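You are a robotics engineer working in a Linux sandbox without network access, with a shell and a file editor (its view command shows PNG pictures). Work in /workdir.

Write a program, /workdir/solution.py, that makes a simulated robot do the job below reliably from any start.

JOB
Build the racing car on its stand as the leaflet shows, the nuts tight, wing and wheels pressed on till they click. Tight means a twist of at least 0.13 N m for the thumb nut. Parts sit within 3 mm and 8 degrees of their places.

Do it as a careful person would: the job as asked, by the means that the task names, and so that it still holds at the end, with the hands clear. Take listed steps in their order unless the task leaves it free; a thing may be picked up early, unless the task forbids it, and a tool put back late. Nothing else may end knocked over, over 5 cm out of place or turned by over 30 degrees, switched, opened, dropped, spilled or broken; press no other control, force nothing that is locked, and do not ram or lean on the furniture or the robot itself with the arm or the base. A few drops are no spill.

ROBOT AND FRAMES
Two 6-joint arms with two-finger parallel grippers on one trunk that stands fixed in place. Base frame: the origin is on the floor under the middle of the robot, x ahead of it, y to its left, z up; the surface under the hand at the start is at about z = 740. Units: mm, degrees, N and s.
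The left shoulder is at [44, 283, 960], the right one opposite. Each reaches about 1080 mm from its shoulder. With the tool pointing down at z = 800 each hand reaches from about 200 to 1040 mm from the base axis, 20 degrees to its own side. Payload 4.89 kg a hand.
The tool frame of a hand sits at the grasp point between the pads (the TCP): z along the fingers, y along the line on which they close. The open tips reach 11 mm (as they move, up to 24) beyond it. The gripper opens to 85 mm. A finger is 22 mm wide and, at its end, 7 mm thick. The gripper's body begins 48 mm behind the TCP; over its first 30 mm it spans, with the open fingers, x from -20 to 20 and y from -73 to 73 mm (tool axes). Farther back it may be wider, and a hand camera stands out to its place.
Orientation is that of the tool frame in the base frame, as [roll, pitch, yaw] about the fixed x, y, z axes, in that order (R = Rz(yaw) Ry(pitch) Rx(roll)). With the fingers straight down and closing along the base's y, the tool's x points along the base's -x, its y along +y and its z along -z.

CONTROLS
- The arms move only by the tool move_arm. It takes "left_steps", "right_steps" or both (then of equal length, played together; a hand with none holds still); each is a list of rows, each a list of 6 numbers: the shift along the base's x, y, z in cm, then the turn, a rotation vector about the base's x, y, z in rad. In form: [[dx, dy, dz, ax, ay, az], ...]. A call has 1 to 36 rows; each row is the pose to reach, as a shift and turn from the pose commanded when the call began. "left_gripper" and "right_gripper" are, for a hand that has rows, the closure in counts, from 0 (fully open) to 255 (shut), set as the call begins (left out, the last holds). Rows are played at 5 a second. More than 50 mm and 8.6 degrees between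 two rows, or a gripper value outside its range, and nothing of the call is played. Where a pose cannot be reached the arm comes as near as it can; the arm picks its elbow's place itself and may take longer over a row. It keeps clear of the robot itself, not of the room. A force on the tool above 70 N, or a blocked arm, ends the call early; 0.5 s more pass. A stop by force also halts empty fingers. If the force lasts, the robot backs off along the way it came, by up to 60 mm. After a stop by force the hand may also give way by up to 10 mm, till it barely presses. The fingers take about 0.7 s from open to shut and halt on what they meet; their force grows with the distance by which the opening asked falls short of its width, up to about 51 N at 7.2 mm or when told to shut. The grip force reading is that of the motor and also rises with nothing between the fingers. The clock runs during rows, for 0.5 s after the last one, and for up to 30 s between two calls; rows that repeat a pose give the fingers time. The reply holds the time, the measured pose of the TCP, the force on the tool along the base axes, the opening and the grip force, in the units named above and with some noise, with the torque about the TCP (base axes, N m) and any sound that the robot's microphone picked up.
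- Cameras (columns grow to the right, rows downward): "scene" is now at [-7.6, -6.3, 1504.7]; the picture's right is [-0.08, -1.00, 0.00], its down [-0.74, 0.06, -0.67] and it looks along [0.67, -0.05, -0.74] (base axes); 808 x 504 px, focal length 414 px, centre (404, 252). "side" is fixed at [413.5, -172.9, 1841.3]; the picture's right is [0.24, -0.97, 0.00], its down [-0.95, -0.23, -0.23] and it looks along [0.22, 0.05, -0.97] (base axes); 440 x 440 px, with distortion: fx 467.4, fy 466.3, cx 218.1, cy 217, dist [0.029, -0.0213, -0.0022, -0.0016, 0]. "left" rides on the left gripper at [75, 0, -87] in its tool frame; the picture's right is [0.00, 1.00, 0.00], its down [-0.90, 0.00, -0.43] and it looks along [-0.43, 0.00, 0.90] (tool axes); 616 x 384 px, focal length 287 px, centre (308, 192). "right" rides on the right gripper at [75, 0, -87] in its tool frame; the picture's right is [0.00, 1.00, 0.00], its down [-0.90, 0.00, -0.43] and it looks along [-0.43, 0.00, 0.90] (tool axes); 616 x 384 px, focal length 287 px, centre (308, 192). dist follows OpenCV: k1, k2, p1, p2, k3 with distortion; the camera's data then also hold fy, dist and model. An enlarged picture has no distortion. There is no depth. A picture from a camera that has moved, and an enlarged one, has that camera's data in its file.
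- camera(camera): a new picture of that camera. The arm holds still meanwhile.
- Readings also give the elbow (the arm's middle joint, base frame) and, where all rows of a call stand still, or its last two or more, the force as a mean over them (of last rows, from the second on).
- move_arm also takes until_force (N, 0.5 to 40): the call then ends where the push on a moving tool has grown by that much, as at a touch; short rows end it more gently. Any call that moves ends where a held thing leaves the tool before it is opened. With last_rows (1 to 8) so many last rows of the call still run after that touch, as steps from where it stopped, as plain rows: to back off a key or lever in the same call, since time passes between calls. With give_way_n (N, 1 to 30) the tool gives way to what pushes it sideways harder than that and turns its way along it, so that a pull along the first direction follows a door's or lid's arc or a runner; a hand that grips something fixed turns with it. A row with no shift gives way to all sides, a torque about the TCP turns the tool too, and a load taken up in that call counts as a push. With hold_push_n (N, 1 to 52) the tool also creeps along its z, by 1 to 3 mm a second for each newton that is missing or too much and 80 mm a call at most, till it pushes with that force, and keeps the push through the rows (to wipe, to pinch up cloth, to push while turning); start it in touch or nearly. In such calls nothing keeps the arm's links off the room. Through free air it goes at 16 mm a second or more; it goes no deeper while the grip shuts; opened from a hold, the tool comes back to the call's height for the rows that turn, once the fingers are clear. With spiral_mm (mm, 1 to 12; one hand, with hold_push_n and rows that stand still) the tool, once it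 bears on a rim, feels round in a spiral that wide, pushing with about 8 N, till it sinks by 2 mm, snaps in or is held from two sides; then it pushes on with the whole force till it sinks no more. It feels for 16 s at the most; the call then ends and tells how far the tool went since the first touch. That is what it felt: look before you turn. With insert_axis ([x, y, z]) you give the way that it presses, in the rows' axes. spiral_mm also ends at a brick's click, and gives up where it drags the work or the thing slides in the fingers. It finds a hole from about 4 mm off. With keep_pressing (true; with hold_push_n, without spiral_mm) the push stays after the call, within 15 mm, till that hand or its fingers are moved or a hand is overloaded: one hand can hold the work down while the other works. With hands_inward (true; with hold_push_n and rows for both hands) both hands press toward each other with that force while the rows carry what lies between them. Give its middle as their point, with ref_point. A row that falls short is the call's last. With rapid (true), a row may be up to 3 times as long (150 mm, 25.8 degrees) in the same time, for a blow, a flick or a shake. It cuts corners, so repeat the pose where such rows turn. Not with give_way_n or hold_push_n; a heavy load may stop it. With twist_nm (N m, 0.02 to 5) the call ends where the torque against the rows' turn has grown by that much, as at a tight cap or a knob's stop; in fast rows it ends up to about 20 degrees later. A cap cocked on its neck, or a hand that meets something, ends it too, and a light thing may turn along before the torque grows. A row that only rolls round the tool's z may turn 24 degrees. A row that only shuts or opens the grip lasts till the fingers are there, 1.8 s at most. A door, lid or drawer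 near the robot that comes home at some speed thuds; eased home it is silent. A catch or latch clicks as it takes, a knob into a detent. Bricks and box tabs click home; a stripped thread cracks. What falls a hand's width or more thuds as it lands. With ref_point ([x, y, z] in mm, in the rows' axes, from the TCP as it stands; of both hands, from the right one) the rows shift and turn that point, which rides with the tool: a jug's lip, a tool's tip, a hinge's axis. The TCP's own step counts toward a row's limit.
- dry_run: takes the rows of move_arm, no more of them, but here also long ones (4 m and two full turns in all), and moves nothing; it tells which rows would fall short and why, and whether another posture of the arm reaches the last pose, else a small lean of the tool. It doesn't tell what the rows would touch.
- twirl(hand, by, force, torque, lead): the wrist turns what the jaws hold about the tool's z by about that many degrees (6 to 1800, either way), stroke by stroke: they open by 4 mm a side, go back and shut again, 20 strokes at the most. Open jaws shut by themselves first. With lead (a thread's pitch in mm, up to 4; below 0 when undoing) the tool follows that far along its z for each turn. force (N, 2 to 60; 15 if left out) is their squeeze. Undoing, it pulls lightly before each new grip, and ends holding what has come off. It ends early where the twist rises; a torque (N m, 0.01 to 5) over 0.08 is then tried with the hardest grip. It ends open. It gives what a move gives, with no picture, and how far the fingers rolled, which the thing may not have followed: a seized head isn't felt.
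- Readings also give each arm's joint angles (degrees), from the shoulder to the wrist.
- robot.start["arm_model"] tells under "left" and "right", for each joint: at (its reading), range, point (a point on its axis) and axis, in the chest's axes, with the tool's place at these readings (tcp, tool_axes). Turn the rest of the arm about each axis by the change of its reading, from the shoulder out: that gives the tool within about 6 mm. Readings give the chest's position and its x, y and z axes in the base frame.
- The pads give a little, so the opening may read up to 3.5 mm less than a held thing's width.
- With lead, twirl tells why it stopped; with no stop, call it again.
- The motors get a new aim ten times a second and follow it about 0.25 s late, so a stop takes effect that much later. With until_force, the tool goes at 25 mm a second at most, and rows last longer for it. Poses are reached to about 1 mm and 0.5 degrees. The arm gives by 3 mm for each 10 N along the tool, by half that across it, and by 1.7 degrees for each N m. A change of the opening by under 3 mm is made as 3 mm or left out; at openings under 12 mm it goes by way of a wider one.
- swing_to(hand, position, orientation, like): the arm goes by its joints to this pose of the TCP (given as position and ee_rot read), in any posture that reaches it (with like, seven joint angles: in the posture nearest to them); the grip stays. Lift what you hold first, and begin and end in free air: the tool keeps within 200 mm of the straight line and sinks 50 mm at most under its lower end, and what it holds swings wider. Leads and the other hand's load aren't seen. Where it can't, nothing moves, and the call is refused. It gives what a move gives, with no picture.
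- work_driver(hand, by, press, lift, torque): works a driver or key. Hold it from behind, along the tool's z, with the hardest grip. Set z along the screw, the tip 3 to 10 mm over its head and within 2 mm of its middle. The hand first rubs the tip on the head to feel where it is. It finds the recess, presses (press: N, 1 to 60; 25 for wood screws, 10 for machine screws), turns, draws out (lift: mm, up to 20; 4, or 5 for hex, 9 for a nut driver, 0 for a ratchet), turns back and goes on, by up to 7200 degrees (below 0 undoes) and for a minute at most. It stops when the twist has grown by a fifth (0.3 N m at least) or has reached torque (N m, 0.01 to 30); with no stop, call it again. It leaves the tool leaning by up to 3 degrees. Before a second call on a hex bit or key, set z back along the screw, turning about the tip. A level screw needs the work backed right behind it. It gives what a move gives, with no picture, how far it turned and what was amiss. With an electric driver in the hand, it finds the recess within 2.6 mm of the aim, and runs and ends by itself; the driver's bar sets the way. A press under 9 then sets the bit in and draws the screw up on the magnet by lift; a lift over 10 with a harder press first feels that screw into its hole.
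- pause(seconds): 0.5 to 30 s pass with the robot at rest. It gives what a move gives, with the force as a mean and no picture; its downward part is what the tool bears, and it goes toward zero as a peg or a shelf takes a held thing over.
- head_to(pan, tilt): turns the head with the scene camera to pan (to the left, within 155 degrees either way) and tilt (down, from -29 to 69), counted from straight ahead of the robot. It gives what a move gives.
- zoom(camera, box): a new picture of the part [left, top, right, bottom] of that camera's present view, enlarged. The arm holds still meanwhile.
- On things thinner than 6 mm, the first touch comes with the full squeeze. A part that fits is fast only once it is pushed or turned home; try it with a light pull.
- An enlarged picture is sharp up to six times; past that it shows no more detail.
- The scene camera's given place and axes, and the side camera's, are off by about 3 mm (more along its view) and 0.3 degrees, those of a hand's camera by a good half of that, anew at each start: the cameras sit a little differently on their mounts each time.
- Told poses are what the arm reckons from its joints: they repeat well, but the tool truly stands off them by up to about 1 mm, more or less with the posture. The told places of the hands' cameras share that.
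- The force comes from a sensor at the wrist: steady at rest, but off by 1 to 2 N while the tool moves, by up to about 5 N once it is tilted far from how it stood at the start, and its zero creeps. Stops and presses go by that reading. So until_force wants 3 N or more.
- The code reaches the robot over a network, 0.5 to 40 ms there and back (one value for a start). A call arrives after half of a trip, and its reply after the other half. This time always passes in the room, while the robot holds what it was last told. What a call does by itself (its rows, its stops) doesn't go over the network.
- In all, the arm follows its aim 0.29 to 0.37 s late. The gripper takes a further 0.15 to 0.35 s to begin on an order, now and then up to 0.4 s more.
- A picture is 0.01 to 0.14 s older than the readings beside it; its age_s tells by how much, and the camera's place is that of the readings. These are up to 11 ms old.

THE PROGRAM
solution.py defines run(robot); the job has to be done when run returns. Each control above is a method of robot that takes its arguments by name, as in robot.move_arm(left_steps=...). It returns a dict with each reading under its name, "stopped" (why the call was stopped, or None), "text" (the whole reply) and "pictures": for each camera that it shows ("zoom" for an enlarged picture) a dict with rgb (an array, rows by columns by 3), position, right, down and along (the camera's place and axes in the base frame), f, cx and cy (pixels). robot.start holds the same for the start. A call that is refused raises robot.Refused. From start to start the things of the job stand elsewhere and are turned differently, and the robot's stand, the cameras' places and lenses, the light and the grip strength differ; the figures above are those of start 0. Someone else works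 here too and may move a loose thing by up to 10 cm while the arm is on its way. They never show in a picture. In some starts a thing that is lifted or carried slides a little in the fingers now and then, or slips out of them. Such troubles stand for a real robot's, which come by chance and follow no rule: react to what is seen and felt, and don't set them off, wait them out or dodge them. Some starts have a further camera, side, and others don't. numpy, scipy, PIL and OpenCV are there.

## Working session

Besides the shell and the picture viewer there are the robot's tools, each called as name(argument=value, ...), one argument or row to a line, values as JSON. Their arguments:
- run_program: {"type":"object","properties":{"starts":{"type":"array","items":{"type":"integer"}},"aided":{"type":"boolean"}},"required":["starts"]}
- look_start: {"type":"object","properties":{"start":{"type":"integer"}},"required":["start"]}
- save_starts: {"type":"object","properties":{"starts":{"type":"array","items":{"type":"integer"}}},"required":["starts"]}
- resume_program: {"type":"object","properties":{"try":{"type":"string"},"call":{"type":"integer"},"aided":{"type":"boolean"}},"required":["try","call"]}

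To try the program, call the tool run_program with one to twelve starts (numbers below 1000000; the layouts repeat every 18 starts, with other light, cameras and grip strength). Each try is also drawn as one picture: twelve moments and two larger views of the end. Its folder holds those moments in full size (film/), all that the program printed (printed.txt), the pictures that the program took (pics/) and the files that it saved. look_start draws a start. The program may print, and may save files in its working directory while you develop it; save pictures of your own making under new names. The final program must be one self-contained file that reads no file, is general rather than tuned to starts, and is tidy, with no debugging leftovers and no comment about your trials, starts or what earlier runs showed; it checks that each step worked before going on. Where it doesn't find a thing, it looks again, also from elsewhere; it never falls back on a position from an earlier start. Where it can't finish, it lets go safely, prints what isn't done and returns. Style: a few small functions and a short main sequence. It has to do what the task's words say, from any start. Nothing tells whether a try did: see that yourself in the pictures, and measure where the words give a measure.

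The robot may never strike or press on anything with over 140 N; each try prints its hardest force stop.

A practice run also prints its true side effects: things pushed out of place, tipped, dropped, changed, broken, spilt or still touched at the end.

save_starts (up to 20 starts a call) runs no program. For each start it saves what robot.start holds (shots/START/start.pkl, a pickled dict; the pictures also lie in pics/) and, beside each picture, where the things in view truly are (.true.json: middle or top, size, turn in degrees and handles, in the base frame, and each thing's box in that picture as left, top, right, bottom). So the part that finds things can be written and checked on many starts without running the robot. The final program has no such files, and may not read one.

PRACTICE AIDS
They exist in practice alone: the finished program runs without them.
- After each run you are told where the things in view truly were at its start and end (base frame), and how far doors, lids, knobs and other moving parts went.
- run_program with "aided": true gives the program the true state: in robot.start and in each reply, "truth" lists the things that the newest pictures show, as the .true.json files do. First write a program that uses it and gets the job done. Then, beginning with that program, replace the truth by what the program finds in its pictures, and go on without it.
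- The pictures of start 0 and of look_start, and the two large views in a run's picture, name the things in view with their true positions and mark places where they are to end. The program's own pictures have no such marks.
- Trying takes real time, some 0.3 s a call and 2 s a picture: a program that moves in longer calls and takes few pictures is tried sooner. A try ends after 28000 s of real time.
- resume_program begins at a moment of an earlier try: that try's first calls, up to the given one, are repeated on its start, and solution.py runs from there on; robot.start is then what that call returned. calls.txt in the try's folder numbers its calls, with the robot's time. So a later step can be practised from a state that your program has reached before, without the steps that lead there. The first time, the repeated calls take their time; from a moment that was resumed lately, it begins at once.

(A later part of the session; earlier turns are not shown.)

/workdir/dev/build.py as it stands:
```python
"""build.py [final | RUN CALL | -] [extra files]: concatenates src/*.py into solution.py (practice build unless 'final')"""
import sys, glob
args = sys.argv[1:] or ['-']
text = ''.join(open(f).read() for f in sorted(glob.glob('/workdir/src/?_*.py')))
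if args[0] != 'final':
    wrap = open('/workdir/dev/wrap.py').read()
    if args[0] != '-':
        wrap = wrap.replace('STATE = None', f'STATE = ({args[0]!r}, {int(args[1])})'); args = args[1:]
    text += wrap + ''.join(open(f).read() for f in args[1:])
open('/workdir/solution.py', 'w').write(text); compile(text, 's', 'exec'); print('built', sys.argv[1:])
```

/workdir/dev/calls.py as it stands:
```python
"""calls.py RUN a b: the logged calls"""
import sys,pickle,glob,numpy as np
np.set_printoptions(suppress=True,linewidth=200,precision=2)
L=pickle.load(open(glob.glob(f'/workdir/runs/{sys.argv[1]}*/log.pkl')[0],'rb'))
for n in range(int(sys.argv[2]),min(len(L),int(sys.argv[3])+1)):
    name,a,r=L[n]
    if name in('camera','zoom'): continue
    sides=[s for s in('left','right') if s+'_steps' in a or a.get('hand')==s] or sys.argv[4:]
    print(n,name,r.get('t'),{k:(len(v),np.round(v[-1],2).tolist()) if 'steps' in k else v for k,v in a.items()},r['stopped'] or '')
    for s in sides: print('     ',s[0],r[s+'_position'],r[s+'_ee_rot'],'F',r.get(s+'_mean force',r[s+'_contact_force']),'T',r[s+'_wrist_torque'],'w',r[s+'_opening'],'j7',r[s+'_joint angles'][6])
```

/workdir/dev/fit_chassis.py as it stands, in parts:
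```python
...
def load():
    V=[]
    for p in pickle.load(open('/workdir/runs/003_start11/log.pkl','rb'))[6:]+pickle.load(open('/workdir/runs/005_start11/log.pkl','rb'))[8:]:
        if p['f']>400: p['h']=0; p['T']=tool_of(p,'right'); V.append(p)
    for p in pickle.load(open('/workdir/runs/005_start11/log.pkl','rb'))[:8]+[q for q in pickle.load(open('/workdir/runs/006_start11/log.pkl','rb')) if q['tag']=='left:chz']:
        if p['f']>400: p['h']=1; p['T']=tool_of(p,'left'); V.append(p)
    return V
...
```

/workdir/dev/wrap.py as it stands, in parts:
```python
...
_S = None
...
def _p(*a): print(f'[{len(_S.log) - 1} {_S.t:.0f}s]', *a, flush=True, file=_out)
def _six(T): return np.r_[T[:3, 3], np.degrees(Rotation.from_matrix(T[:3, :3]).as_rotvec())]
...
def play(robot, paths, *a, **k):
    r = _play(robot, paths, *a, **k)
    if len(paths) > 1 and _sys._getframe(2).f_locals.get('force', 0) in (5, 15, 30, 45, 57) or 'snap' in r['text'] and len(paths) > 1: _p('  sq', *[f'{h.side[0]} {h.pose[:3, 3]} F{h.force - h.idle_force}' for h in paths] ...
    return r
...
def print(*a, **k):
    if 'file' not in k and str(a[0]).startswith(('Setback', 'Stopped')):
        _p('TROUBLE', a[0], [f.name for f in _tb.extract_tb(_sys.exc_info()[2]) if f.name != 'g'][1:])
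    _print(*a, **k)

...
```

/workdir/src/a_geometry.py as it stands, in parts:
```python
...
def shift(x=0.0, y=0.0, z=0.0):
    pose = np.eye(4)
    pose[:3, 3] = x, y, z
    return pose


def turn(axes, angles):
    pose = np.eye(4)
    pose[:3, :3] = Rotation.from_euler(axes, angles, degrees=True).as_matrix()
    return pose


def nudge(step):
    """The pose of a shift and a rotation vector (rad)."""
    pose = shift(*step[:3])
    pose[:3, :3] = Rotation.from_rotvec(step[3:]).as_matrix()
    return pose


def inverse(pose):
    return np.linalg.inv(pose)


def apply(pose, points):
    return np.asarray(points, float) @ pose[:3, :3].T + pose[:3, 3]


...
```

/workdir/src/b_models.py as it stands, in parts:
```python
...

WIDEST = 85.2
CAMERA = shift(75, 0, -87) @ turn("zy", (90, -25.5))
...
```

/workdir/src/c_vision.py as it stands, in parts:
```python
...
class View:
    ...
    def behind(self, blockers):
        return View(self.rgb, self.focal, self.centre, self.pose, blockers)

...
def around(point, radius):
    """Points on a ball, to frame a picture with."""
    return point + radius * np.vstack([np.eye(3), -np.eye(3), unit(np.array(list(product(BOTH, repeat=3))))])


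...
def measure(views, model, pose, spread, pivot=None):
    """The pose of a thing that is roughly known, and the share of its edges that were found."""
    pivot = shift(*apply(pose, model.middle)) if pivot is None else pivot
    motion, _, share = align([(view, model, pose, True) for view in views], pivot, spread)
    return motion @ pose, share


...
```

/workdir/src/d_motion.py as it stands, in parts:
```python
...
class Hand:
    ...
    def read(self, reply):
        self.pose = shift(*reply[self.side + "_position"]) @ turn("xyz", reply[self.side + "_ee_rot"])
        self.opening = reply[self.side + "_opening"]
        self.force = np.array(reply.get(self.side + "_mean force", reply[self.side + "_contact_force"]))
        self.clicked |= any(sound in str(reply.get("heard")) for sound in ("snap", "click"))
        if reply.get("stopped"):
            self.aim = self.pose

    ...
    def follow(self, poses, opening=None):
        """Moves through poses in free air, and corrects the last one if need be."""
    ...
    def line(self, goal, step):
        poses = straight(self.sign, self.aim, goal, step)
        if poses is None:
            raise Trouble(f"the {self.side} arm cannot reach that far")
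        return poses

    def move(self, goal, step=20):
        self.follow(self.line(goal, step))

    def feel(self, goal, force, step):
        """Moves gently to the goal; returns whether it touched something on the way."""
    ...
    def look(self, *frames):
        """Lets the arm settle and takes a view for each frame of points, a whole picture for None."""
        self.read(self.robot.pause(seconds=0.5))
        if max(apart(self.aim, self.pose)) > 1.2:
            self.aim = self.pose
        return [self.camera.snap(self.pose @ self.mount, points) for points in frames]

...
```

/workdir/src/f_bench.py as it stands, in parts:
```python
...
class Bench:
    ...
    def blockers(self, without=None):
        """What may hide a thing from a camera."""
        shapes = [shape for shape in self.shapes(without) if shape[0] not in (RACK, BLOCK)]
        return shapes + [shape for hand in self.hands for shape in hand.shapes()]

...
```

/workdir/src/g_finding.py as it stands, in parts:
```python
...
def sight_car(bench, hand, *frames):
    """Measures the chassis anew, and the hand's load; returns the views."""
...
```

```bash
cd /workdir/dev && python3 calls.py 025_start21 533 556 | cut -c1-200; python3 - <<'E'
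import pickle,glob
L=pickle.load(open('/workdir/runs/025_start21/log.pkl','rb'))
for n in range(535,556):
    print(n,L[n][0],[(t['name'].split()[-1],[round(x,1) for x in t['centre']],t.get('yaw'),t.get('tilt')) for t in L[n][2].get('truth') or [] if any(k in t['name'] for k in ('bumper','chassis','servo'))], L[n][2].get('heard'))
print([t for t in L[550][2]['truth'] if 'bumper' in t['name']])
print([t for t in L[548][2]['truth'] if 'bumper' in t['name']])
E
```

```text
533 move_arm 1072.2 {'right_steps': (3, [-0.0, 0.07, -0.01, 0.0, 0.0, 0.0]), 'left_steps': (3, [-0.0, -0.05, -0.02, 0.0, 0.0, 0.0])} 
      l [512.0, 48.4, 813.4] [179.8, 14.7, 89.8] F [-0.34, 1.46, 0.23] T [0.03, -0.02, 0.02] w 0.0 j7 -69.2
      r [512.0, -108.9, 807.0] [-179.8, 0.1, -90.1] F [-1.21, -1.46, -0.25] T [-0.11, -0.2, -0.02] w 56.0 j7 -69.5
534 move_arm 1073.4 {'right_steps': (3, [-0.01, 0.05, -0.01, 0.0, 0.0, 0.0]), 'left_steps': (3, [0.0, -0.06, -0.02, 0.0, 0.0, 0.0])} 
      l [512.3, 47.8, 813.0] [179.8, 14.7, 89.8] F [-0.21, 3.03, 0.22] T [0.1, -0.01, 0.02] w 0.0 j7 -69.2
      r [512.1, -109.0, 807.0] [-179.8, 0.1, -90.1] F [-1.07, -2.15, -0.41] T [-0.1, -0.18, -0.02] w 56.0 j7 -69.5
535 move_arm 1074.6 {'right_steps': (3, [-0.01, 0.09, -0.01, 0.0, 0.0, 0.0]), 'left_steps': (3, [0.0, -0.09, -0.02, 0.0, 0.0, 0.0])} 
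      l [512.3, 47.6, 813.1] [179.8, 14.5, 89.8] F [0.01, 5.9, 0.33] T [0.16, -0.02, 0.02] w 0.0 j7 -69.1
      r [511.9, -109.0, 806.9] [-179.8, 0.0, -90.1] F [-0.52, -5.43, 0.0] T [-0.03, -0.17, 0.01] w 56.0 j7 -69.5
536 move_arm 1075.8 {'right_steps': (3, [0.0, 0.08, 0.0, 0.0, 0.0, 0.0]), 'left_steps': (3, [0.0, -0.09, -0.02, 0.0, 0.0, 0.0])} 
      l [512.3, 47.7, 813.1] [179.8, 14.5, 89.8] F [0.06, 6.22, 0.25] T [0.13, -0.01, 0.02] w 0.0 j7 -69.1
      r [512.0, -109.0, 806.7] [-179.8, 0.0, -90.1] F [-1.26, -6.9, -0.01] T [-0.05, -0.18, 0.0] w 56.0 j7 -69.4
537 move_arm 1077.0 {'right_steps': (3, [-0.01, 0.11, 0.0, 0.0, 0.0, 0.0]), 'left_steps': (3, [0.01, -0.13, -0.03, 0.0, 0.0, 0.0])} 
      l [512.3, 47.6, 813.1] [179.9, 14.3, 89.8] F [-2.62, 13.2, 3.67] T [0.23, 0.03, -0.03] w 0.0 j7 -69.1
      r [511.9, -108.9, 806.7] [-179.8, -0.1, -90.2] F [0.23, -10.38, 0.31] T [-0.05, -0.18, -0.02] w 56.0 j7 -69.4
538 move_arm 1078.2 {'right_steps': (3, [0.01, 0.1, 0.01, 0.0, 0.0, 0.0]), 'left_steps': (3, [-0.04, -0.05, 0.08, 0.0, 0.0, 0.0])} 
      l [512.3, 47.6, 813.1] [179.8, 14.2, 89.9] F [0.5, 12.8, 0.72] T [0.25, -0.01, 0.03] w 0.0 j7 -68.9
      r [511.9, -108.9, 806.7] [-179.8, -0.2, -90.2] F [-0.29, -13.56, 0.97] T [-0.03, -0.18, -0.01] w 56.0 j7 -69.3
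539 move_arm 1079.5 {'right_steps': (3, [0.01, 0.1, 0.03, 0.0, 0.0, 0.0]), 'left_steps': (3, [0.01, -0.12, -0.02, 0.0, 0.0, 0.0])} 
      l [512.3, 47.5, 813.2] [179.8, 14.0, 89.9] F [0.71, 15.85, 0.88] T [0.29, -0.03, 0.03] w 0.0 j7 -68.8
      r [512.0, -108.8, 806.7] [-179.8, -0.2, -90.2] F [-0.7, -16.78, 1.37] T [-0.05, -0.19, -0.02] w 56.0 j7 -69.3
540 move_arm 1080.7 {'right_steps': (3, [0.0, 0.09, 0.04, 0.0, 0.0, 0.0]), 'left_steps': (3, [0.01, -0.12, -0.01, 0.0, 0.0, 0.0])} 
      l [512.4, 47.3, 813.2] [179.9, 13.7, 89.9] F [-1.93, 21.95, 1.72] T [0.4, 0.0, -0.01] w 0.0 j7 -68.8
      r [511.9, -108.9, 806.8] [-179.8, -0.3, -90.3] F [-0.41, -19.96, -0.56] T [-0.11, -0.18, 0.05] w 56.0 j7 -69.2
541 move_arm 1081.9 {'right_steps': (3, [0.01, 0.09, -0.01, 0.0, 0.0, 0.0]), 'left_steps': (3, [-0.03, -0.07, 0.02, 0.0, 0.0, 0.0])} 
      l [512.3, 47.3, 813.2] [179.9, 13.7, 90.0] F [0.38, 22.31, 1.22] T [0.4, 0.0, 0.02] w 0.0 j7 -68.6
      r [511.9, -108.8, 806.8] [-179.9, -0.4, -90.3] F [-1.02, -22.55, -0.22] T [-0.16, -0.14, 0.03] w 56.0 j7 -69.1
542 move_arm 1083.1 {'right_steps': (3, [-0.0, 0.1, -0.0, 0.0, 0.0, 0.0]), 'left_steps': (3, [0.01, -0.11, -0.0, 0.0, 0.0, 0.0])} 
      l [512.3, 47.3, 813.1] [179.8, 13.6, 90.0] F [0.54, 25.24, 1.33] T [0.49, -0.01, 0.02] w 0.0 j7 -68.5
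      r [512.0, -108.7, 806.8] [-179.9, -0.5, -90.3] F [-1.27, -25.57, 0.06] T [-0.18, -0.14, 0.03] w 56.0 j7 -69.0
543 move_arm 1084.3 {'right_steps': (3, [-0.01, 0.1, 0.0, 0.0, 0.0, 0.0]), 'left_steps': (3, [0.01, -0.11, -0.0, 0.0, 0.0, 0.0])} 
      l [512.5, 47.3, 813.1] [179.9, 13.4, 90.0] F [-2.19, 28.99, 1.85] T [0.54, 0.03, -0.02] w 0.0 j7 -68.6
      r [512.1, -108.5, 806.7] [-179.9, -0.7, -90.4] F [-1.28, -28.34, 0.44] T [-0.22, -0.16, 0.0] w 56.0 j7 -68.8
544 move_arm 1085.6 {'right_steps': (3, [-0.01, 0.1, 0.02, 0.0, 0.0, 0.0]), 'left_steps': (3, [-0.03, -0.1, 0.02, 0.0, 0.0, 0.0])} 
      l [512.5, 47.2, 813.2] [179.9, 13.3, 90.1] F [0.15, 30.98, 1.49] T [0.59, 0.0, 0.02] w 0.0 j7 -68.4
      r [512.2, -108.2, 806.8] [-179.9, -0.9, -90.4] F [-1.78, -31.52, 1.06] T [-0.33, -0.19, 0.02] w 56.0 j7 -68.7
545 move_arm 1086.8 {'right_steps': (3, [-0.01, 0.1, 0.03, 0.0, 0.0, 0.0]), 'left_steps': (3, [0.0, -0.11, 0.0, 0.0, 0.0, 0.0])} 
      l [512.4, 47.1, 813.2] [179.9, 13.1, 90.1] F [-0.03, 34.08, 1.72] T [0.65, 0.0, 0.01] w 0.0 j7 -68.3
      r [512.0, -107.9, 807.0] [-179.9, -0.8, -90.5] F [-0.54, -32.94, 1.39] T [-0.3, -0.22, 0.0] w 56.0 j7 -68.6
546 move_arm 1088.0 {'right_steps': (3, [0.0, 0.08, 0.04, 0.0, 0.0, 0.0]), 'left_steps': (3, [0.0, -0.06, 0.02, 0.0, 0.0, 0.0])} 
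      l [512.7, 47.0, 813.2] [179.9, 12.9, 90.1] F [-2.4, 37.47, 2.19] T [0.72, 0.03, -0.02] w 0.0 j7 -68.3
      r [511.9, -107.9, 807.0] [-179.9, -0.9, -90.6] F [-0.26, -35.2, 0.85] T [-0.31, -0.19, -0.05] w 56.0 j7 -68.5
547 move_arm 1089.2 {'right_steps': (3, [0.01, -0.25, 0.03, 0.0, 0.0, 0.0]), 'left_steps': (3, [-0.03, 0.3, 0.12, 0.0, 0.0, 0.0])} 
      l [512.6, 47.2, 813.2] [179.9, 13.3, 90.0] F [0.34, 28.59, -0.85] T [0.54, -0.05, 0.03] w 0.0 j7 -68.4
      r [511.9, -107.9, 807.0] [-180.0, -0.8, -90.5] F [-1.62, -28.14, -1.84] T [-0.28, -0.25, -0.03] w 56.0 j7 -68.6
548 move_arm 1090.4 {'right_steps': (3, [-0.02, -0.44, -0.05, 0.0, 0.0, 0.0]), 'left_steps': (3, [0.01, 0.46, 0.07, 0.0, 0.0, 0.0])} 
      l [512.0, 47.4, 813.6] [179.9, 14.0, 89.9] F [0.79, 13.74, -2.72] T [0.34, 0.03, 0.01] w 0.0 j7 -68.8
      r [511.5, -108.2, 807.6] [-179.9, -0.3, -90.3] F [-1.19, -13.0, -0.45] T [-0.35, -0.18, 0.01] w 56.0 j7 -69.1
549 move_arm 1091.7 {'right_steps': (3, [-0.01, -0.21, -0.01, 0.0, 0.0, 0.0]), 'left_steps': (3, [0.02, 0.22, -0.04, 0.0, 0.0, 0.0])} 
      l [511.7, 47.1, 813.6] [179.9, 14.5, 89.8] F [0.69, 6.09, -1.34] T [0.16, 0.02, 0.01] w 0.0 j7 -69.0
      r [511.8, -108.5, 807.9] [-179.9, -0.3, -90.0] F [-1.62, -6.01, -1.5] T [-0.42, -0.17, 0.14] w 56.0 j7 -69.3
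550 move_arm 1092.9 {'right_steps': (3, [-0.02, -0.1, -0.04, 0.0, 0.0, 0.0]), 'left_steps': (3, [0.02, 0.1, -0.02, 0.0, 0.0, 0.0])} 
      l [512.0, 47.6, 813.3] [179.8, 14.6, 89.8] F [0.37, 4.06, 0.73] T [0.15, -0.03, 0.02] w 0.0 j7 -69.1
      r [511.0, -108.3, 807.2] [-179.7, -0.3, -90.0] F [-0.5, -2.88, -0.72] T [-0.37, -0.2, 0.14] w 56.0 j7 -69.3
551 move_arm 1094.1 {'right_steps': (3, [0.0, -0.06, -0.02, 0.0, 0.0, 0.0]), 'left_steps': (3, [0.01, 0.08, 0.03, 0.0, 0.0, 0.0])} 
      l [512.0, 47.7, 813.6] [179.8, 14.6, 89.8] F [0.61, 3.37, 0.75] T [0.16, -0.02, 0.03] w 0.0 j7 -69.1
      r [511.0, -108.3, 807.3] [-179.8, -0.2, -90.0] F [-0.7, -2.73, -0.38] T [-0.34, -0.15, 0.11] w 56.0 j7 -69.3
552 move_arm 1095.6 {'right_steps': (3, [-0.0, -0.06, -0.01, 0.0, 0.0, 0.0]), 'left_steps': (3, [0.02, 0.07, 0.03, 0.0, 0.0, 0.0])} 
      l [512.6, 48.2, 815.2] [179.8, 14.8, 89.8] F [-0.4, 0.6, 0.08] T [0.08, -0.06, 0.02] w 0.0 j7 -69.3
      r [511.0, -108.4, 807.2] [-179.9, 0.1, -90.2] F [-1.08, 0.35, -1.05] T [-0.48, -0.2, 0.23] w 56.0 j7 -69.4
553 move_arm 1096.8 {'left_steps': (3, [0.0, 0.5, 0.0, 0.0, 0.0, 0.0])} 
      l [511.9, 52.5, 815.1] [179.8, 14.8, 89.8] F [0.0, -0.4, 0.9] T [0.08, 0.0, 0.02] w 0.0 j7 -69.7
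554 move_arm 1098.9 {'right_steps': (5, [0.0, 0.0, 0.0, 0.0, 0.0, 0.0]), 'right_gripper': 77} 
      r [511.0, -108.4, 807.3] [180.0, 0.2, -90.3] F [-0.89, 0.47, -0.46] T [-0.04, -0.14, 0.01] w 59.6 j7 -69.3
555 move_arm 1100.3 {'right_steps': (4, [0.0, 0.0, 5.5, 0.0, 0.0, 0.0])} 
      r [510.9, -108.6, 863.0] [180.0, 0.2, -90.3] F [-0.8, 0.3, -0.2] T [-0.05, -0.13, -0.01] w 59.6 j7 -69.3
556 move_arm 1101.7 {'left_steps': (4, [-0.01, 0.19, 4.85, 0.0, 0.0, 0.0])} 
      l [511.9, 54.7, 863.2] [179.8, 14.8, 89.8] F [-0.2, 0.1, 0.1] T [0.0, -0.01, 0.02] w 0.0 j7 -69.9
535 move_arm [('servo', [553.0, -65.0, 800.0], -90.0, 0), ('bumper', [484.0, -40.0, 791.0], -91.0, 0), ('chassis', [609.0, -40.0, 810.0], -90.0, 0)] None
536 move_arm [('servo', [553.0, -65.0, 800.0], -90.0, 0), ('bumper', [484.0, -40.0, 791.0], -91.0, 0), ('chassis', [609.0, -40.0, 810.0], -90.0, 0)] None
537 move_arm [('servo', [553.0, -65.0, 800.0], -90.0, 0), ('bumper', [484.0, -40.0, 791.0], -91.0, 0), ('chassis', [609.0, -40.0, 810.0], -90.0, 0)] None
538 move_arm [('servo', [553.0, -65.0, 800.0], -90.0, 0), ('bumper', [484.0, -40.0, 791.0], -91.0, 0), ('chassis', [609.0, -40.0, 810.0], -90.0, 0)] None
539 move_arm [('servo', [553.0, -65.0, 800.0], -90.0, 0), ('bumper', [484.0, -40.0, 791.0], -91.0, 0), ('chassis', [609.0, -40.0, 810.0], -90.0, 0)] None
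540 move_arm [('servo', [553.0, -65.0, 800.0], -90.0, 0), ('bumper', [484.0, -40.0, 791.0], -91.0, 0), ('chassis', [609.0, -40.0, 811.0], -90.0, 0)] None
541 move_arm [('servo', [553.0, -65.0, 800.0], -90.0, 0), ('bumper', [484.0, -40.0, 791.0], -91.0, 0), ('chassis', [609.0, -40.0, 811.0], -90.0, 0)] None
542 move_arm [('servo', [553.0, -65.0, 800.0], -90.0, 0), ('bumper', [484.0, -40.0, 791.0], -91.0, 0), ('chassis', [609.0, -40.0, 811.0], -90.0, 0)] None
543 move_arm [('servo', [553.0, -65.0, 800.0], -90.0, 0), ('bumper', [484.0, -40.0, 791.0], -91.0, 0), ('chassis', [609.0, -40.0, 810.0], -90.0, 0)] None
544 move_arm [('servo', [553.0, -65.0, 800.0], -90.0, 0), ('bumper', [484.0, -40.0, 791.0], -91.0, 0), ('chassis', [609.0, -40.0, 810.0], -90.0, 0)] None
545 move_arm [('servo', [553.0, -65.0, 800.0], -90.0, 0), ('bumper', [484.0, -40.0, 791.0], -91.0, 0), ('chassis', [609.0, -40.0, 810.0], -90.0, 0)] snap
546 move_arm [('servo', [553.0, -65.0, 800.0], -90.0, 0), ('bumper', [484.0, -40.0, 791.0], -91.0, 0), ('chassis', [609.0, -40.0, 811.0], -90.0, 0)] None
547 move_arm [('servo', [553.0, -65.0, 800.0], -90.0, 0), ('bumper', [484.0, -40.0, 792.0], -91.0, 0), ('chassis', [609.0, -40.0, 811.0], -90.0, 0)] None
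548 move_arm [('servo', [552.0, -65.0, 801.0], -90.0, 0), ('bumper', [483.0, -41.0, 792.0], -91.0, 0), ('chassis', [608.0, -40.0, 811.0], -90.0, 0)] None
549 move_arm [('servo', [552.0, -65.0, 801.0], -90.0, 0), ('bumper', [483.0, -44.0, 795.0], -90.0, 0), ('chassis', [608.0, -40.0, 811.0], -90.0, 0)] None
550 move_arm [('servo', [552.0, -65.0, 800.0], -90.0, 0), ('bumper', [486.0, -48.0, 796.0], -90.0, 0), ('chassis', [607.0, -40.0, 811.0], -90.0, 0)] None
551 move_arm [('servo', [552.0, -65.0, 800.0], -90.0, 0), ('bumper', [486.0, -48.0, 796.0], -90.0, 0), ('chassis', [607.0, -40.0, 811.0], -90.0, 0)] None
552 move_arm [('servo', [552.0, -65.0, 800.0], -90.0, 0), ('bumper', [486.0, -48.0, 796.0], -90.0, 0), ('chassis', [607.0, -40.0, 811.0], -90.0, 0)] None
553 move_arm [('servo', [552.0, -65.0, 800.0], -90.0, 0), ('bumper', [486.0, -48.0, 796.0], -90.0, 0), ('chassis', [607.0, -40.0, 811.0], -90.0, 0)] None
554 move_arm [('servo', [552.0, -65.0, 800.0], -90.0, 0), ('bumper', [486.0, -48.0, 796.0], -90.0, 0), ('chassis', [607.0, -40.0, 810.0], -90.0, 0)] None
555 move_arm [('servo', [552.0, -65.0, 800.0], -90.0, 0), ('bumper', [486.0, -48.0, 796.0], -90.0, 0), ('chassis', [607.0, -40.0, 810.0], -90.0, 0)] None
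[{'name': 'front bumper', 'centre': [486.0, -48.0, 796.0], 'size': [92.0, 20.0, 17.0], 'yaw': -90.0, 'tilt': 0, 'foot_top_z': [788.0, 805.0]}]
[{'name': 'front bumper', 'centre': [483.0, -41.0, 792.0], 'size': [92.0, 20.0, 17.0], 'yaw': -91.0, 'tilt': 0, 'foot_top_z': [784.0, 801.0]}]
```

```bash
cd /workdir && cat > dev/x2.py <<'E'

def run(robot):
    rng = np.random.default_rng(1); hist = []
    pose = lambda r, s: shift(*r[s + '_position']) @ turn('xyz', r[s + '_ee_rot'])
    def show(tag, r, force=False):
        t = [(t['centre'], t.get('yaw')) for t in r.get('truth') or [] if 'bumper' in t['name']]
        c = [(t['centre'], t.get('yaw')) for t in r.get('truth') or [] if 'chassis' in t['name']]
        hist.append(f"{len(hist)} {tag} {t} {c} F{r.get('left_contact_force')} w{r['left_opening']} g{r['left_grip_force']} {r['left_position']}")
        if t and c and (abs(t[0][0][1] - 8) > 4.5 or t[0][0][2] > 793.5): print('JUMP', *hist[-3:], sep='\n'); raise StopIteration
        if force: print(hist[-1])
    r = robot.move_arm(left_steps=[[0, .7, 0, 0, 0, 0], [0, 1.4, 0, 0, 0, 0]], right_steps=[[0, -.45, 0, 0, 0, 0], [0, -.9, 0, 0, 0, 0]], right_gripper=60)
    r = robot.move_arm(left_steps=[[0] * 6] * 4, right_steps=[[0] * 6] * 4)
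    r = robot.move_arm(right_steps=[[0, 0, 1.5 * k, 0, 0, 0] for k in range(1, 7)])
    aim = [pose(r, 'left')]
    def go(tag, goal, rows=4, force=False, **o):
        m, s = gap(aim[0], goal); aim[0] = goal
        r = robot.move_arm(left_steps=[np.r_[m / 10 * k / rows, s * k / rows].tolist() for k in [*range(1, rows + 1), rows]], **o)
        if r['stopped']: aim[0] = pose(r, 'left')
        show(tag, r, force); return r
    base = shift(719, 8, 740) @ shift(-100, 71.3, 56)
    V = {'one finger': (base @ turn('zx', (-90, -15)) @ DOWN @ shift(11, 13.75, 5 - tip(20)), 195, 10),
         'back': (base @ turn('x', -8) @ DOWN @ shift(0, 13.5, 12 - tip(0)), 255, 10),
         'orig': (base @ turn('zx', (-90, -15)) @ DOWN @ shift(11, 0, 5 - tip(0)), 255, 20)}
    try:
        for name, (spot, grip, cycles) in V.items():
            go('up', shift(0, 0, 50) @ aim[0]); go('over', shift(0, 8, 50) @ spot, 16, left_gripper=grip); go('down', shift(0, 8, 0) @ spot, 8)
            go('touch', shift(0, -6, 0) @ spot, 14, True, until_force=3); touch = aim[0]
            for cycle in range(cycles):
                for u in (-1.2, -3.2, -5, -2, 2):
                    j = rng.normal(0, 1, 6) * [.6, .2, .6, .004, .003, .003]
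                    go((name, cycle, u), shift(*j[:3]) @ shift(0, u, 0) @ touch @ nudge([0, 0, 0, *j[3:]]), 5, cycle % 5 == 0 and u == -5)
            go('back', shift(0, 8, 0) @ touch)
        print('no event')
    except StopIteration: pass
E
cat src/a_*.py src/b_*.py dev/x2.py | sed 's/^WIDEST = /DOWN = turn("y", 180)\nWIDEST = /' > solution.py; python3 - <<'E'
exec(open('/workdir/solution.py').read())
base = shift(719, 8, 740) @ shift(-100, 71.3, 56)
for s in (base @ turn('zx', (-90, -15)) @ DOWN @ shift(11, 13.75, 5 - tip(20)),base @ turn('x', -8) @ DOWN @ shift(0, 13.5, 12 - tip(0)),base @ turn('zx', (-90, -15)) @ DOWN @ shift(11, 0, 5 - tip(0))): print(s.round(2))
E
cd dev; python3 calls.py 023_start9 508 509
```

```text
[[-0.0000e+00  1.0000e+00  0.0000e+00  6.3275e+02]
 [ 9.7000e-01  0.0000e+00 -2.6000e-01  9.4930e+01]
 [-2.6000e-01 -0.0000e+00 -9.7000e-01  8.1182e+02]
 [ 0.0000e+00  0.0000e+00  0.0000e+00  1.0000e+00]]
[[-1.0000e+00  0.0000e+00  0.0000e+00  6.1900e+02]
 [-0.0000e+00  9.9000e-01 -1.4000e-01  9.4370e+01]
 [-0.0000e+00 -1.4000e-01 -9.9000e-01  8.0624e+02]
 [ 0.0000e+00  0.0000e+00  0.0000e+00  1.0000e+00]]
[[-0.0000e+00  1.0000e+00  0.0000e+00  6.1900e+02]
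 [ 9.7000e-01  0.0000e+00 -2.6000e-01  9.4900e+01]
 [-2.6000e-01 -0.0000e+00 -9.7000e-01  8.1173e+02]
 [ 0.0000e+00  0.0000e+00  0.0000e+00  1.0000e+00]]
508 move_arm 1095.5 {'right_steps': (3, [-0.02, 0.08, 0.01, 0.0, 0.0, 0.0]), 'left_steps': (3, [-0.02, -0.04, 0.03, 0.0, 0.0, 0.0])} 
      l [618.9, 95.4, 811.3] [-179.8, 13.2, 90.9] F [-1.43, 34.31, 0.57] T [0.26, 0.15, -0.04] w 0.0 j7 -75.5
      r [620.6, -61.0, 808.1] [179.9, -1.8, -89.8] F [2.05, -32.23, 1.52] T [-0.13, 0.09, 0.04] w 56.1 j7 -68.5
509 move_arm 1096.8 {'right_steps': (3, [0.02, -0.21, 0.04, 0.0, 0.0, 0.0]), 'left_steps': (3, [-0.02, 0.25, 0.1, 0.0, 0.0, 0.0])} 
      l [619.0, 95.5, 811.3] [-179.9, 13.4, 90.9] F [0.22, 28.77, -2.16] T [0.2, 0.11, 0.01] w 0.0 j7 -75.6
      r [620.6, -61.0, 808.0] [179.8, -1.7, -89.8] F [0.16, -27.95, -0.36] T [-0.11, 0.09, 0.0] w 56.1 j7 -68.6
```

resume_program(
  try="023_start9",
  call=509,
  aided=true,
)

```text
start 9: the program ran to its end; ended at 1119 s after 10 calls; force stops 0; side effects: rc chassis is still touched; picture: runs/032_start9/film.png
truly, at the start (base frame, mm): car battery middle [634.0, 350.0, 751.0], turned -84.0 degrees; finned controller middle [666.0, -203.0, 751.0], turned 9.0 degrees; small receiver middle [722.0, -176.0, 749.0], turned -61.0 degrees; steering servo middle [559.0, -96.0, 757.0], turned 177.0 degrees; car motor middle [570.0, -3.0, 753.0], turned -84.0 degrees; battery strap middle [775.0, 267.0, 747.0], turned -154.0 degrees; front bumper middle [577.0, -286.0, 748.0], turned -22.0 degrees; aerial tube middle [699.0, -279.0, 808.0], turned -77.0 degrees; racing wheel middle [586.0, 262.0, 776.0], turned -1.0 degrees; racing wheel middle [586.0, 194.0, 776.0], turned 180.0 degrees; racing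 wheel middle [670.0, 261.0, 776.0], turned -1.0 degrees; racing wheel middle [670.0, 193.0, 776.0], turned 180.0 degrees; thumb nut middle [649.0, -76.0, 746.0], turned -154.0 degrees; thumb nut middle [845.0, -260.0, 746.0], turned -74.0 degrees; rear wing middle [767.0, -83.0, 750.0], turned -24.0 degrees; wheel board middle [627.0, 228.0, 746.0], turned -91.0 degrees
truly, at the end (base frame, mm): car battery middle [704.0, 34.0, 794.0], turned -89.0 degrees; finned controller middle [746.0, -14.0, 794.0], turned 91.0 degrees; small receiver middle [706.0, -15.0, 792.0], turned -89.0 degrees; steering servo middle [659.0, -16.0, 800.0], turned -89.0 degrees; car motor middle [788.0, 11.0, 798.0], turned -90.0 degrees; battery strap middle [703.0, 34.0, 812.0], turned -89.0 degrees; front bumper middle [593.0, 14.0, 797.0], turned 91.0 degrees; aerial tube middle [787.0, -25.0, 843.0], turned -58.0 degrees; racing wheel middle [817.0, 80.0, 796.0], turned 1.0 degrees; racing wheel middle [619.0, -60.0, 796.0], turned -179.0 degrees; racing wheel middle [671.0, 261.0, 776.0], turned 0.0 degrees; racing wheel middle [819.0, -57.0, 796.0], turned -179.0 degrees; thumb nut middle [644.0, 33.0, 815.0], turned -82.0 degrees; thumb nut middle [762.0, 35.0, 815.0], turned -58.0 degrees; rear wing middle [848.0, 12.0, 840.0], turned -89.0 degrees; car chassis middle [714.0, 10.0, 810.0], turned -89.0 degrees
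3 touch [([591.0, 8.0, 791.0], 90.0)] [([715.0, 10.0, 810.0], -89.0)] F[0.3, 1.9, -1.6] w20.1 g0.0 [632.7, 96.6, 811.7]
JUMP
4 ('one finger', 0, -1.2) [([591.0, 8.0, 791.0], 90.0)] [([715.0, 10.0, 810.0], -89.0)] F[-0.6, 3.9, -0.9] w20.1 g0.1 [632.7, 96.3, 811.9]
5 ('one finger', 0, -3.2) [([591.0, 12.0, 793.0], 91.0)] [([715.0, 10.0, 811.0], -89.0)] F[1.3, 10.5, -1.3] w20.1 g0.0 [632.6, 96.2, 811.7]
6 ('one finger', 0, -5) [([593.0, 14.0, 797.0], 91.0)] [([714.0, 10.0, 810.0], -89.0)] F[-0.9, 12.7, -0.8] w20.1 g0.6 [632.4, 95.7, 811.0]
```

```bash
cd /workdir && cat > dev/x2.py <<'E'

def run(robot):
    rng = np.random.default_rng(1); hist = []
    pose = lambda r, s: shift(*r[s + '_position']) @ turn('xyz', r[s + '_ee_rot'])
    def show(tag, r, side, force=False):
        t = [(t['centre'], t.get('yaw')) for t in r.get('truth') or [] if 'bumper' in t['name']]
        c = [(t['centre'], t.get('yaw'), t.get('tilt')) for t in r.get('truth') or [] if 'chassis' in t['name']]
        hist.append(f"{len(hist)} {tag} {t} {c} F{r.get(side + '_contact_force')} {r[side + '_position']}")
        if t and c and (t[0][0][2] > 793.5 or abs(t[0][0][1] - 10) > 7): print('JUMP', *hist[-3:], sep='\n'); raise StopIteration
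        if force: print(hist[-1])
    r = robot.move_arm(left_steps=[[0, .7, 0, 0, 0, 0], [0, 1.4, 0, 0, 0, 0]], right_steps=[[0, -.45, 0, 0, 0, 0], [0, -.9, 0, 0, 0, 0]], right_gripper=60)
    r = robot.move_arm(left_steps=[[0] * 6] * 4, right_steps=[[0] * 6] * 4)
    r = robot.move_arm(right_steps=[[0, 0, 1.5 * k, 0, 0, 0] for k in range(1, 7)])
    aim = {s: pose(r, s) for s in ('left', 'right')}
    def go(side, tag, goal, rows=4, force=False, **o):
        m, s = gap(aim[side], goal); aim[side] = goal
        r = robot.move_arm(**{side + '_steps': [np.r_[m / 10 * k / rows, s * k / rows].tolist() for k in [*range(1, rows + 1), rows]]}, **o)
        if r['stopped']: aim[side] = pose(r, side)
        show(tag, r, side, force); return r
    at = lambda x, y, z, s: shift(719, 9, 740) @ shift(x, s * y, z) @ turn('zx', (-90 * s, -15 * s)) @ DOWN @ shift(11, 0, 5 - tip(0))
    try:
        for cycle in range(10): go('left', 'wiggle', shift(*rng.normal(0, .5, 3)) @ at(-100, 73.5 + 3 * (cycle % 2), 56, 1), 4, cycle == 8)
        for name, side, spot in [('fr wheel', 'right', at(-100, 81, 56, -1)), ('rl wheel', 'left', at(100, 81, 56, 1)), ('deck', 'left', at(-70, 45.6, 42, 1)), ('axle', 'left', at(-100, 71.3, 56, 1))]:
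            s = 1 if side == 'left' else -1
            go(side, 'up', shift(0, 0, 60) @ aim[side]); go(side, 'over', shift(0, 10 * s, 70) @ spot, 16, **{side + '_gripper': 255}); go(side, 'down', shift(0, 10 * s, 0) @ spot, 8, until_force=6)
            go(side, 'touch', shift(0, -6 * s, 0) @ spot, 14, True, until_force=3); touch = aim[side]
            for cycle in range(4):
                for u in (-1.2, -3.2, -5, -2, 2):
                    j = rng.normal(0, 1, 6) * [.6, .2, .6, .004, .003, .003]
                    go(side, (name, cycle, u), shift(*j[:3]) @ shift(0, u * s, 0) @ touch @ nudge([0, 0, 0, *j[3:]]), 5, cycle % 3 == 0 and u == -5)
            go(side, 'back', shift(0, 10 * s, 0) @ touch); go(side, 'up', shift(0, 40 * s, 70) @ aim[side])
        print('no event')
    except StopIteration: pass
E
cat src/a_*.py src/b_*.py dev/x2.py | sed 's/^WIDEST = /DOWN = turn("y", 180)\nWIDEST = /' > solution.py
```

```text
(no output)
```

resume_program(
  try="023_start9",
  call=509,
  aided=true,
)

```text
start 9: the program ran to its end; ended at 1335 s after 117 calls; force stops 0; side effects: none; picture: runs/033_start9/film.png
truly, at the start (base frame, mm): car battery middle [634.0, 350.0, 751.0], turned -84.0 degrees; finned controller middle [666.0, -203.0, 751.0], turned 9.0 degrees; small receiver middle [722.0, -176.0, 749.0], turned -61.0 degrees; steering servo middle [559.0, -96.0, 757.0], turned 177.0 degrees; car motor middle [570.0, -3.0, 753.0], turned -84.0 degrees; battery strap middle [775.0, 267.0, 747.0], turned -154.0 degrees; front bumper middle [577.0, -286.0, 748.0], turned -22.0 degrees; aerial tube middle [699.0, -279.0, 808.0], turned -77.0 degrees; racing wheel middle [586.0, 262.0, 776.0], turned -1.0 degrees; racing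 wheel middle [586.0, 194.0, 776.0], turned 180.0 degrees; racing wheel middle [670.0, 261.0, 776.0], turned -1.0 degrees; racing wheel middle [670.0, 193.0, 776.0], turned 180.0 degrees; thumb nut middle [649.0, -76.0, 746.0], turned -154.0 degrees; thumb nut middle [845.0, -260.0, 746.0], turned -74.0 degrees; rear wing middle [767.0, -83.0, 750.0], turned -24.0 degrees; wheel board middle [627.0, 228.0, 746.0], turned -91.0 degrees
truly, at the end (base frame, mm): car battery middle [704.0, 34.0, 794.0], turned -89.0 degrees; finned controller middle [747.0, -15.0, 794.0], turned 91.0 degrees; small receiver middle [707.0, -15.0, 792.0], turned -89.0 degrees; steering servo middle [660.0, -16.0, 800.0], turned -89.0 degrees; car motor middle [788.0, 11.0, 798.0], turned -90.0 degrees; battery strap middle [703.0, 34.0, 812.0], turned -89.0 degrees; front bumper middle [590.0, 9.0, 791.0], turned 91.0 degrees; aerial tube middle [788.0, -26.0, 843.0], turned -59.0 degrees; racing wheel middle [817.0, 80.0, 796.0], turned 1.0 degrees; racing wheel middle [619.0, -60.0, 796.0], turned -179.0 degrees; racing wheel middle [671.0, 261.0, 776.0], turned 0.0 degrees; racing wheel middle [819.0, -57.0, 796.0], turned -179.0 degrees; thumb nut middle [645.0, 33.0, 815.0], turned -82.0 degrees; thumb nut middle [763.0, 35.0, 815.0], turned -58.0 degrees; rear wing middle [848.0, 12.0, 840.0], turned -89.0 degrees; wheel board middle [628.0, 228.0, 746.0], turned -91.0 degrees
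8 wiggle [([591.0, 8.0, 791.0], 90.0)] [([715.0, 10.0, 810.0], -89.0, 0)] F[0.1, 1.2, -1.3] [617.6, 97.2, 812.0]
13 touch [([591.0, 10.0, 791.0], 89.0)] [([716.0, 10.0, 810.0], -90.0, 0)] F[2.0, -1.5, 0.9] [619.5, -87.2, 812.1]
16 ('fr wheel', 0, -5) [([591.0, 11.0, 791.0], 89.0)] [([715.0, 10.0, 810.0], -91.0, 0)] F[1.3, -11.1, 1.6] [619.0, -85.9, 811.7]
31 ('fr wheel', 3, -5) [([591.0, 11.0, 791.0], 89.0)] [([715.0, 10.0, 811.0], -91.0, 0)] F[2.4, -11.0, 0.6] [619.4, -85.9, 811.1]
39 touch [([591.0, 11.0, 791.0], 89.0)] [([715.0, 10.0, 810.0], -91.0, 0)] F[0.6, 2.1, -1.2] [819.1, 106.3, 812.0]
42 ('rl wheel', 0, -5) [([591.0, 11.0, 791.0], 89.0)] [([715.0, 10.0, 810.0], -91.0, 0)] F[0.9, 11.6, -1.7] [819.1, 105.8, 812.1]
57 ('rl wheel', 3, -5) [([591.0, 12.0, 791.0], 89.0)] [([715.0, 10.0, 810.0], -91.0, 0)] F[-3.4, 14.1, -1.5] [818.8, 105.7, 812.4]
65 touch [([591.0, 10.0, 791.0], 90.0)] [([715.0, 10.0, 810.0], -90.0, 0)] F[0.1, 2.2, -1.4] [648.7, 71.7, 797.7]
68 ('deck', 0, -5) [([591.0, 9.0, 791.0], 90.0)] [([715.0, 10.0, 811.0], -90.0, 0)] F[-2.2, 12.8, -1.1] [647.8, 70.5, 796.3]
83 ('deck', 3, -5) [([590.0, 8.0, 791.0], 91.0)] [([715.0, 10.0, 810.0], -89.0, 0)] F[1.5, 13.0, -1.0] [648.8, 70.8, 797.5]
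91 touch [([590.0, 9.0, 791.0], 91.0)] [([715.0, 10.0, 810.0], -89.0, 0)] F[0.2, 1.8, -1.2] [618.8, 96.5, 812.0]
94 ('axle', 0, -5) [([590.0, 8.0, 791.0], 91.0)] [([715.0, 10.0, 810.0], -89.0, 0)] F[1.3, 12.9, -1.0] [619.0, 96.0, 811.6]
109 ('axle', 3, -5) [([590.0, 8.0, 791.0], 91.0)] [([715.0, 10.0, 810.0], -89.0, 0)] F[-2.9, 15.8, 1.5] [618.6, 96.2, 812.8]
no event
```

```bash
cd /workdir
cat > dev/x3.py <<'E'

def prologue(bench):
    robot = bench.robot
    r = robot.move_arm(left_steps=[[0, .7, 0, 0, 0, 0], [0, 1.4, 0, 0, 0, 0]], right_steps=[[0, -.45, 0, 0, 0, 0], [0, -.9, 0, 0, 0, 0]], right_gripper=60)
    r = robot.move_arm(left_steps=[[0] * 6] * 4, right_steps=[[0] * 6] * 4)
    r = robot.move_arm(right_steps=[[0, 0, 1.5 * k, 0, 0, 0] for k in range(1, 7)])
    r = robot.pause(seconds=0.5)
    for h in bench.hands: h.read(r); h.aim = h.pose
    bench.fitted.append(STEPS_ALL[-2]); bench.loose = [t for t in bench.loose if t.pose[1, 3] > 230 and t.pose[0, 3] > 640]
def tr(): return [(t['name'][-7:], t['centre'], t.get('yaw'), t.get('tilt')) for t in _S.log[-1][2].get('truth') or [] if t['name'] in ('front bumper', 'car chassis')]
STEPS_ALL = list(STEPS)
def fit(bench, kind, seat):
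    prologue(bench)
    left, right = bench.hands
    P = apply(bench.car.pose, (-128, 0, 58))
    tool = turn('z', 0) @ turn('y', -28) @ DOWN
    for cand in [turn('z', a) @ turn('y', b) @ DOWN for a in (60, 45, 30) for b in (-10, -20)]:
        eye = P - (cand @ CAMERA)[:3, 2] * 200
        cand = shift(*eye - (cand @ CAMERA)[:3, 3]) @ cand
        try:
            right.move(shift(0, -40, 30) @ right.aim); right.follow(right.line(cand, 30), WIDEST); break
        except Trouble as t: _p('no', t)
    def see(tag):
        sight_car(bench, right, around(P, 75)); v, = right.look(around(P, 30))
        v = v.behind([s for s in bench.blockers() if s[0] is not BUMPER]); seat = bench.car.pose @ shift(-128, 0, 43)
        p, share = measure([v], BUMPER, seat, (3, 6, 3, 1, 1, 1)); p, share = measure([v], BUMPER, p, (1, 1, 1, 1, 1, 1))
        left.look(); _p(tag, 'F', left.force, 'bumper', _six(inverse(seat) @ p), round(share, 2), tr())
    see('primed')
    spot = shift(719, 8, 740) @ shift(-100, 71.3, 56) @ turn('zx', (-90, -15)) @ DOWN @ shift(11, 0, 5 - tip(0))
    left.move(shift(0, 6, 0) @ spot); left.feel(shift(0, -6, 0) @ spot, 3, 1); see('touch')
    for k in range(9):
        play(bench.robot, {left: [shift(0, -.7, 0) @ left.aim] * 2}); see(f'push{k}')
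    left.move(shift(0, 14, 0) @ left.aim); see('off')
    raise SystemExit
E
python3 dev/build.py 023_start9 472 dev/x3.py
```

```text
built ['023_start9', '472', 'dev/x3.py']
```

resume_program(
  try="023_start9",
  call=509,
  aided=true,
)

```text
start 9: the program ran to its end; ended at 1162 s after 79 calls; force stops 0; side effects: none; picture: runs/034_start9/film.png
truly, at the start (base frame, mm): car battery middle [634.0, 350.0, 751.0], turned -84.0 degrees; finned controller middle [666.0, -203.0, 751.0], turned 9.0 degrees; small receiver middle [722.0, -176.0, 749.0], turned -61.0 degrees; steering servo middle [559.0, -96.0, 757.0], turned 177.0 degrees; car motor middle [570.0, -3.0, 753.0], turned -84.0 degrees; battery strap middle [775.0, 267.0, 747.0], turned -154.0 degrees; front bumper middle [577.0, -286.0, 748.0], turned -22.0 degrees; aerial tube middle [699.0, -279.0, 808.0], turned -77.0 degrees; racing wheel middle [586.0, 262.0, 776.0], turned -1.0 degrees; racing wheel middle [586.0, 194.0, 776.0], turned 180.0 degrees; racing wheel middle [670.0, 261.0, 776.0], turned -1.0 degrees; racing wheel middle [670.0, 193.0, 776.0], turned 180.0 degrees; thumb nut middle [649.0, -76.0, 746.0], turned -154.0 degrees; thumb nut middle [845.0, -260.0, 746.0], turned -74.0 degrees; rear wing middle [767.0, -83.0, 750.0], turned -24.0 degrees; wheel board middle [627.0, 228.0, 746.0], turned -91.0 degrees
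truly, at the end (base frame, mm): car battery middle [705.0, 34.0, 794.0], turned -89.0 degrees; finned controller middle [747.0, -15.0, 794.0], turned 91.0 degrees; small receiver middle [707.0, -15.0, 792.0], turned -89.0 degrees; steering servo middle [660.0, -16.0, 800.0], turned -89.0 degrees; car motor middle [789.0, 11.0, 798.0], turned -90.0 degrees; battery strap middle [704.0, 34.0, 812.0], turned -89.0 degrees; front bumper middle [594.0, 1.0, 794.0], turned 91.0 degrees; aerial tube middle [788.0, -26.0, 843.0], turned -59.0 degrees; racing wheel middle [818.0, 80.0, 796.0], turned 1.0 degrees; racing wheel middle [620.0, -60.0, 796.0], turned -179.0 degrees; racing wheel middle [671.0, 261.0, 776.0], turned 0.0 degrees; racing wheel middle [820.0, -57.0, 796.0], turned -179.0 degrees; thumb nut middle [645.0, 33.0, 815.0], turned -82.0 degrees; thumb nut middle [763.0, 35.0, 815.0], turned -58.0 degrees; rear wing middle [849.0, 12.0, 840.0], turned -89.0 degrees; wheel board middle [628.0, 228.0, 746.0], turned -91.0 degrees
n run
    try: _run(_S)
         ~~~~^^^^
  File "solution.py", line 1605, in run
    persist(bench, fit, *steps[0])
    ~~~~~~~^^^^^^^^^^^^^^^^^^^^^^^
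  File "solution.py", line 1549, in persist
    return job(bench, *details)
  File "solution.py", line 1764, in fit
    raise SystemExit
SystemExit
```

```bash
cd /workdir && grep -v '  car\|Trace\|File\|\^' runs/034_start9/log.txt | cut -c1-250; cd dev; python3 - <<'E'
import pickle
L=pickle.load(open('/workdir/runs/034_start9/log.pkl','rb'))
print([n for n in range(473,len(L)) if L[n][0]=='zoom'])
E
```

```text
[483 1110s] primed F [ 0.34  0.39 -0.83] bumper [ 0.12 -0.43  0.03 -0.26 -0.23 -0.69] 0.84 [(' bumper', [591.0, 8.0, 791.0], 90.0, 0), ('chassis', [715.0, 10.0, 810.0], -89.0, 0)]
[485 1113s]   feel True goal-pose [ 0.1  -7.4   0.03] F [ 0.2  1.1 -2. ]
[490 1116s] touch F [ 0.03  1.06 -1.54] bumper [ 0.15 -0.48  0.1  -0.25 -0.24 -0.65] 0.85 [(' bumper', [591.0, 8.0, 791.0], 90.0, 0), ('chassis', [715.0, 10.0, 810.0], -89.0, 0)]
[496 1121s] push0 F [ 0.23  3.88 -1.59] bumper [ 3.18 -7.37  2.83 -0.31 -0.27 -0.05] 0.82 [(' bumper', [594.0, 1.0, 794.0], 91.0, 0), ('chassis', [715.0, 10.0, 810.0], -89.0, 0)]
[502 1125s] push1 F [ 0.22  3.83 -1.61] bumper [ 3.17 -7.4   2.84 -0.33 -0.29 -0.05] 0.82 [(' bumper', [594.0, 1.0, 794.0], 91.0, 0), ('chassis', [715.0, 10.0, 810.0], -89.0, 0)]
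[508 1130s] push2 F [-0.8   7.07 -1.26] bumper [ 3.25 -7.24  2.72 -0.27 -0.29 -0.08] 0.83 [(' bumper', [594.0, 1.0, 794.0], 91.0, 0), ('chassis', [715.0, 10.0, 810.0], -89.0, 0)]
[514 1134s] push3 F [-1.32 10.15 -1.02] bumper [ 3.17 -7.31  2.78 -0.25 -0.28 -0.06] 0.82 [(' bumper', [594.0, 1.0, 794.0], 91.0, 0), ('chassis', [715.0, 10.0, 810.0], -89.0, 0)]
[520 1139s] push4 F [-1.23 10.16 -1.04] bumper [ 3.2  -7.24  2.65 -0.24 -0.28 -0.07] 0.82 [(' bumper', [594.0, 1.0, 794.0], 91.0, 0), ('chassis', [715.0, 10.0, 810.0], -89.0, 0)]
[526 1143s] push5 F [-1.75 13.08 -0.84] bumper [ 3.32 -7.18  2.66 -0.23 -0.3  -0.09] 0.82 [(' bumper', [594.0, 1.0, 794.0], 91.0, 0), ('chassis', [715.0, 10.0, 810.0], -89.0, 0)]
[532 1148s] push6 F [-1.65 13.07 -0.86] bumper [ 3.23 -7.25  2.68 -0.25 -0.3  -0.06] 0.83 [(' bumper', [594.0, 1.0, 794.0], 91.0, 0), ('chassis', [715.0, 10.0, 810.0], -89.0, 0)]
[538 1152s] push7 F [ 0.51 15.76 -1.21] bumper [ 3.26 -7.25  2.69 -0.23 -0.31 -0.06] 0.83 [(' bumper', [594.0, 1.0, 794.0], 91.0, 0), ('chassis', [715.0, 10.0, 810.0], -89.0, 0)]
[544 1156s] push8 F [ 0.18 18.56 -1.04] bumper [ 3.23 -7.23  2.63 -0.25 -0.31 -0.07] 0.83 [(' bumper', [594.0, 1.0, 794.0], 91.0, 0), ('chassis', [715.0, 10.0, 811.0], -89.0, 0)]
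[551 1162s] off F [ 0.14  0.4  -1.65] bumper [ 3.22 -7.34  2.7  -0.24 -0.31 -0.09] 0.82 [(' bumper', [594.0, 1.0, 794.0], 91.0, 0)]
    try: _run(_S)
    persist(bench, fit, *steps[0])
    return job(bench, *details)
    raise SystemExit
SystemExit

[551 1162s] END real 156 cpu 4
[480, 482, 487, 489, 493, 495, 499, 501, 505, 507, 511, 513, 517, 519, 523, 525, 529, 531, 535, 537, 541, 543, 548, 550]
```

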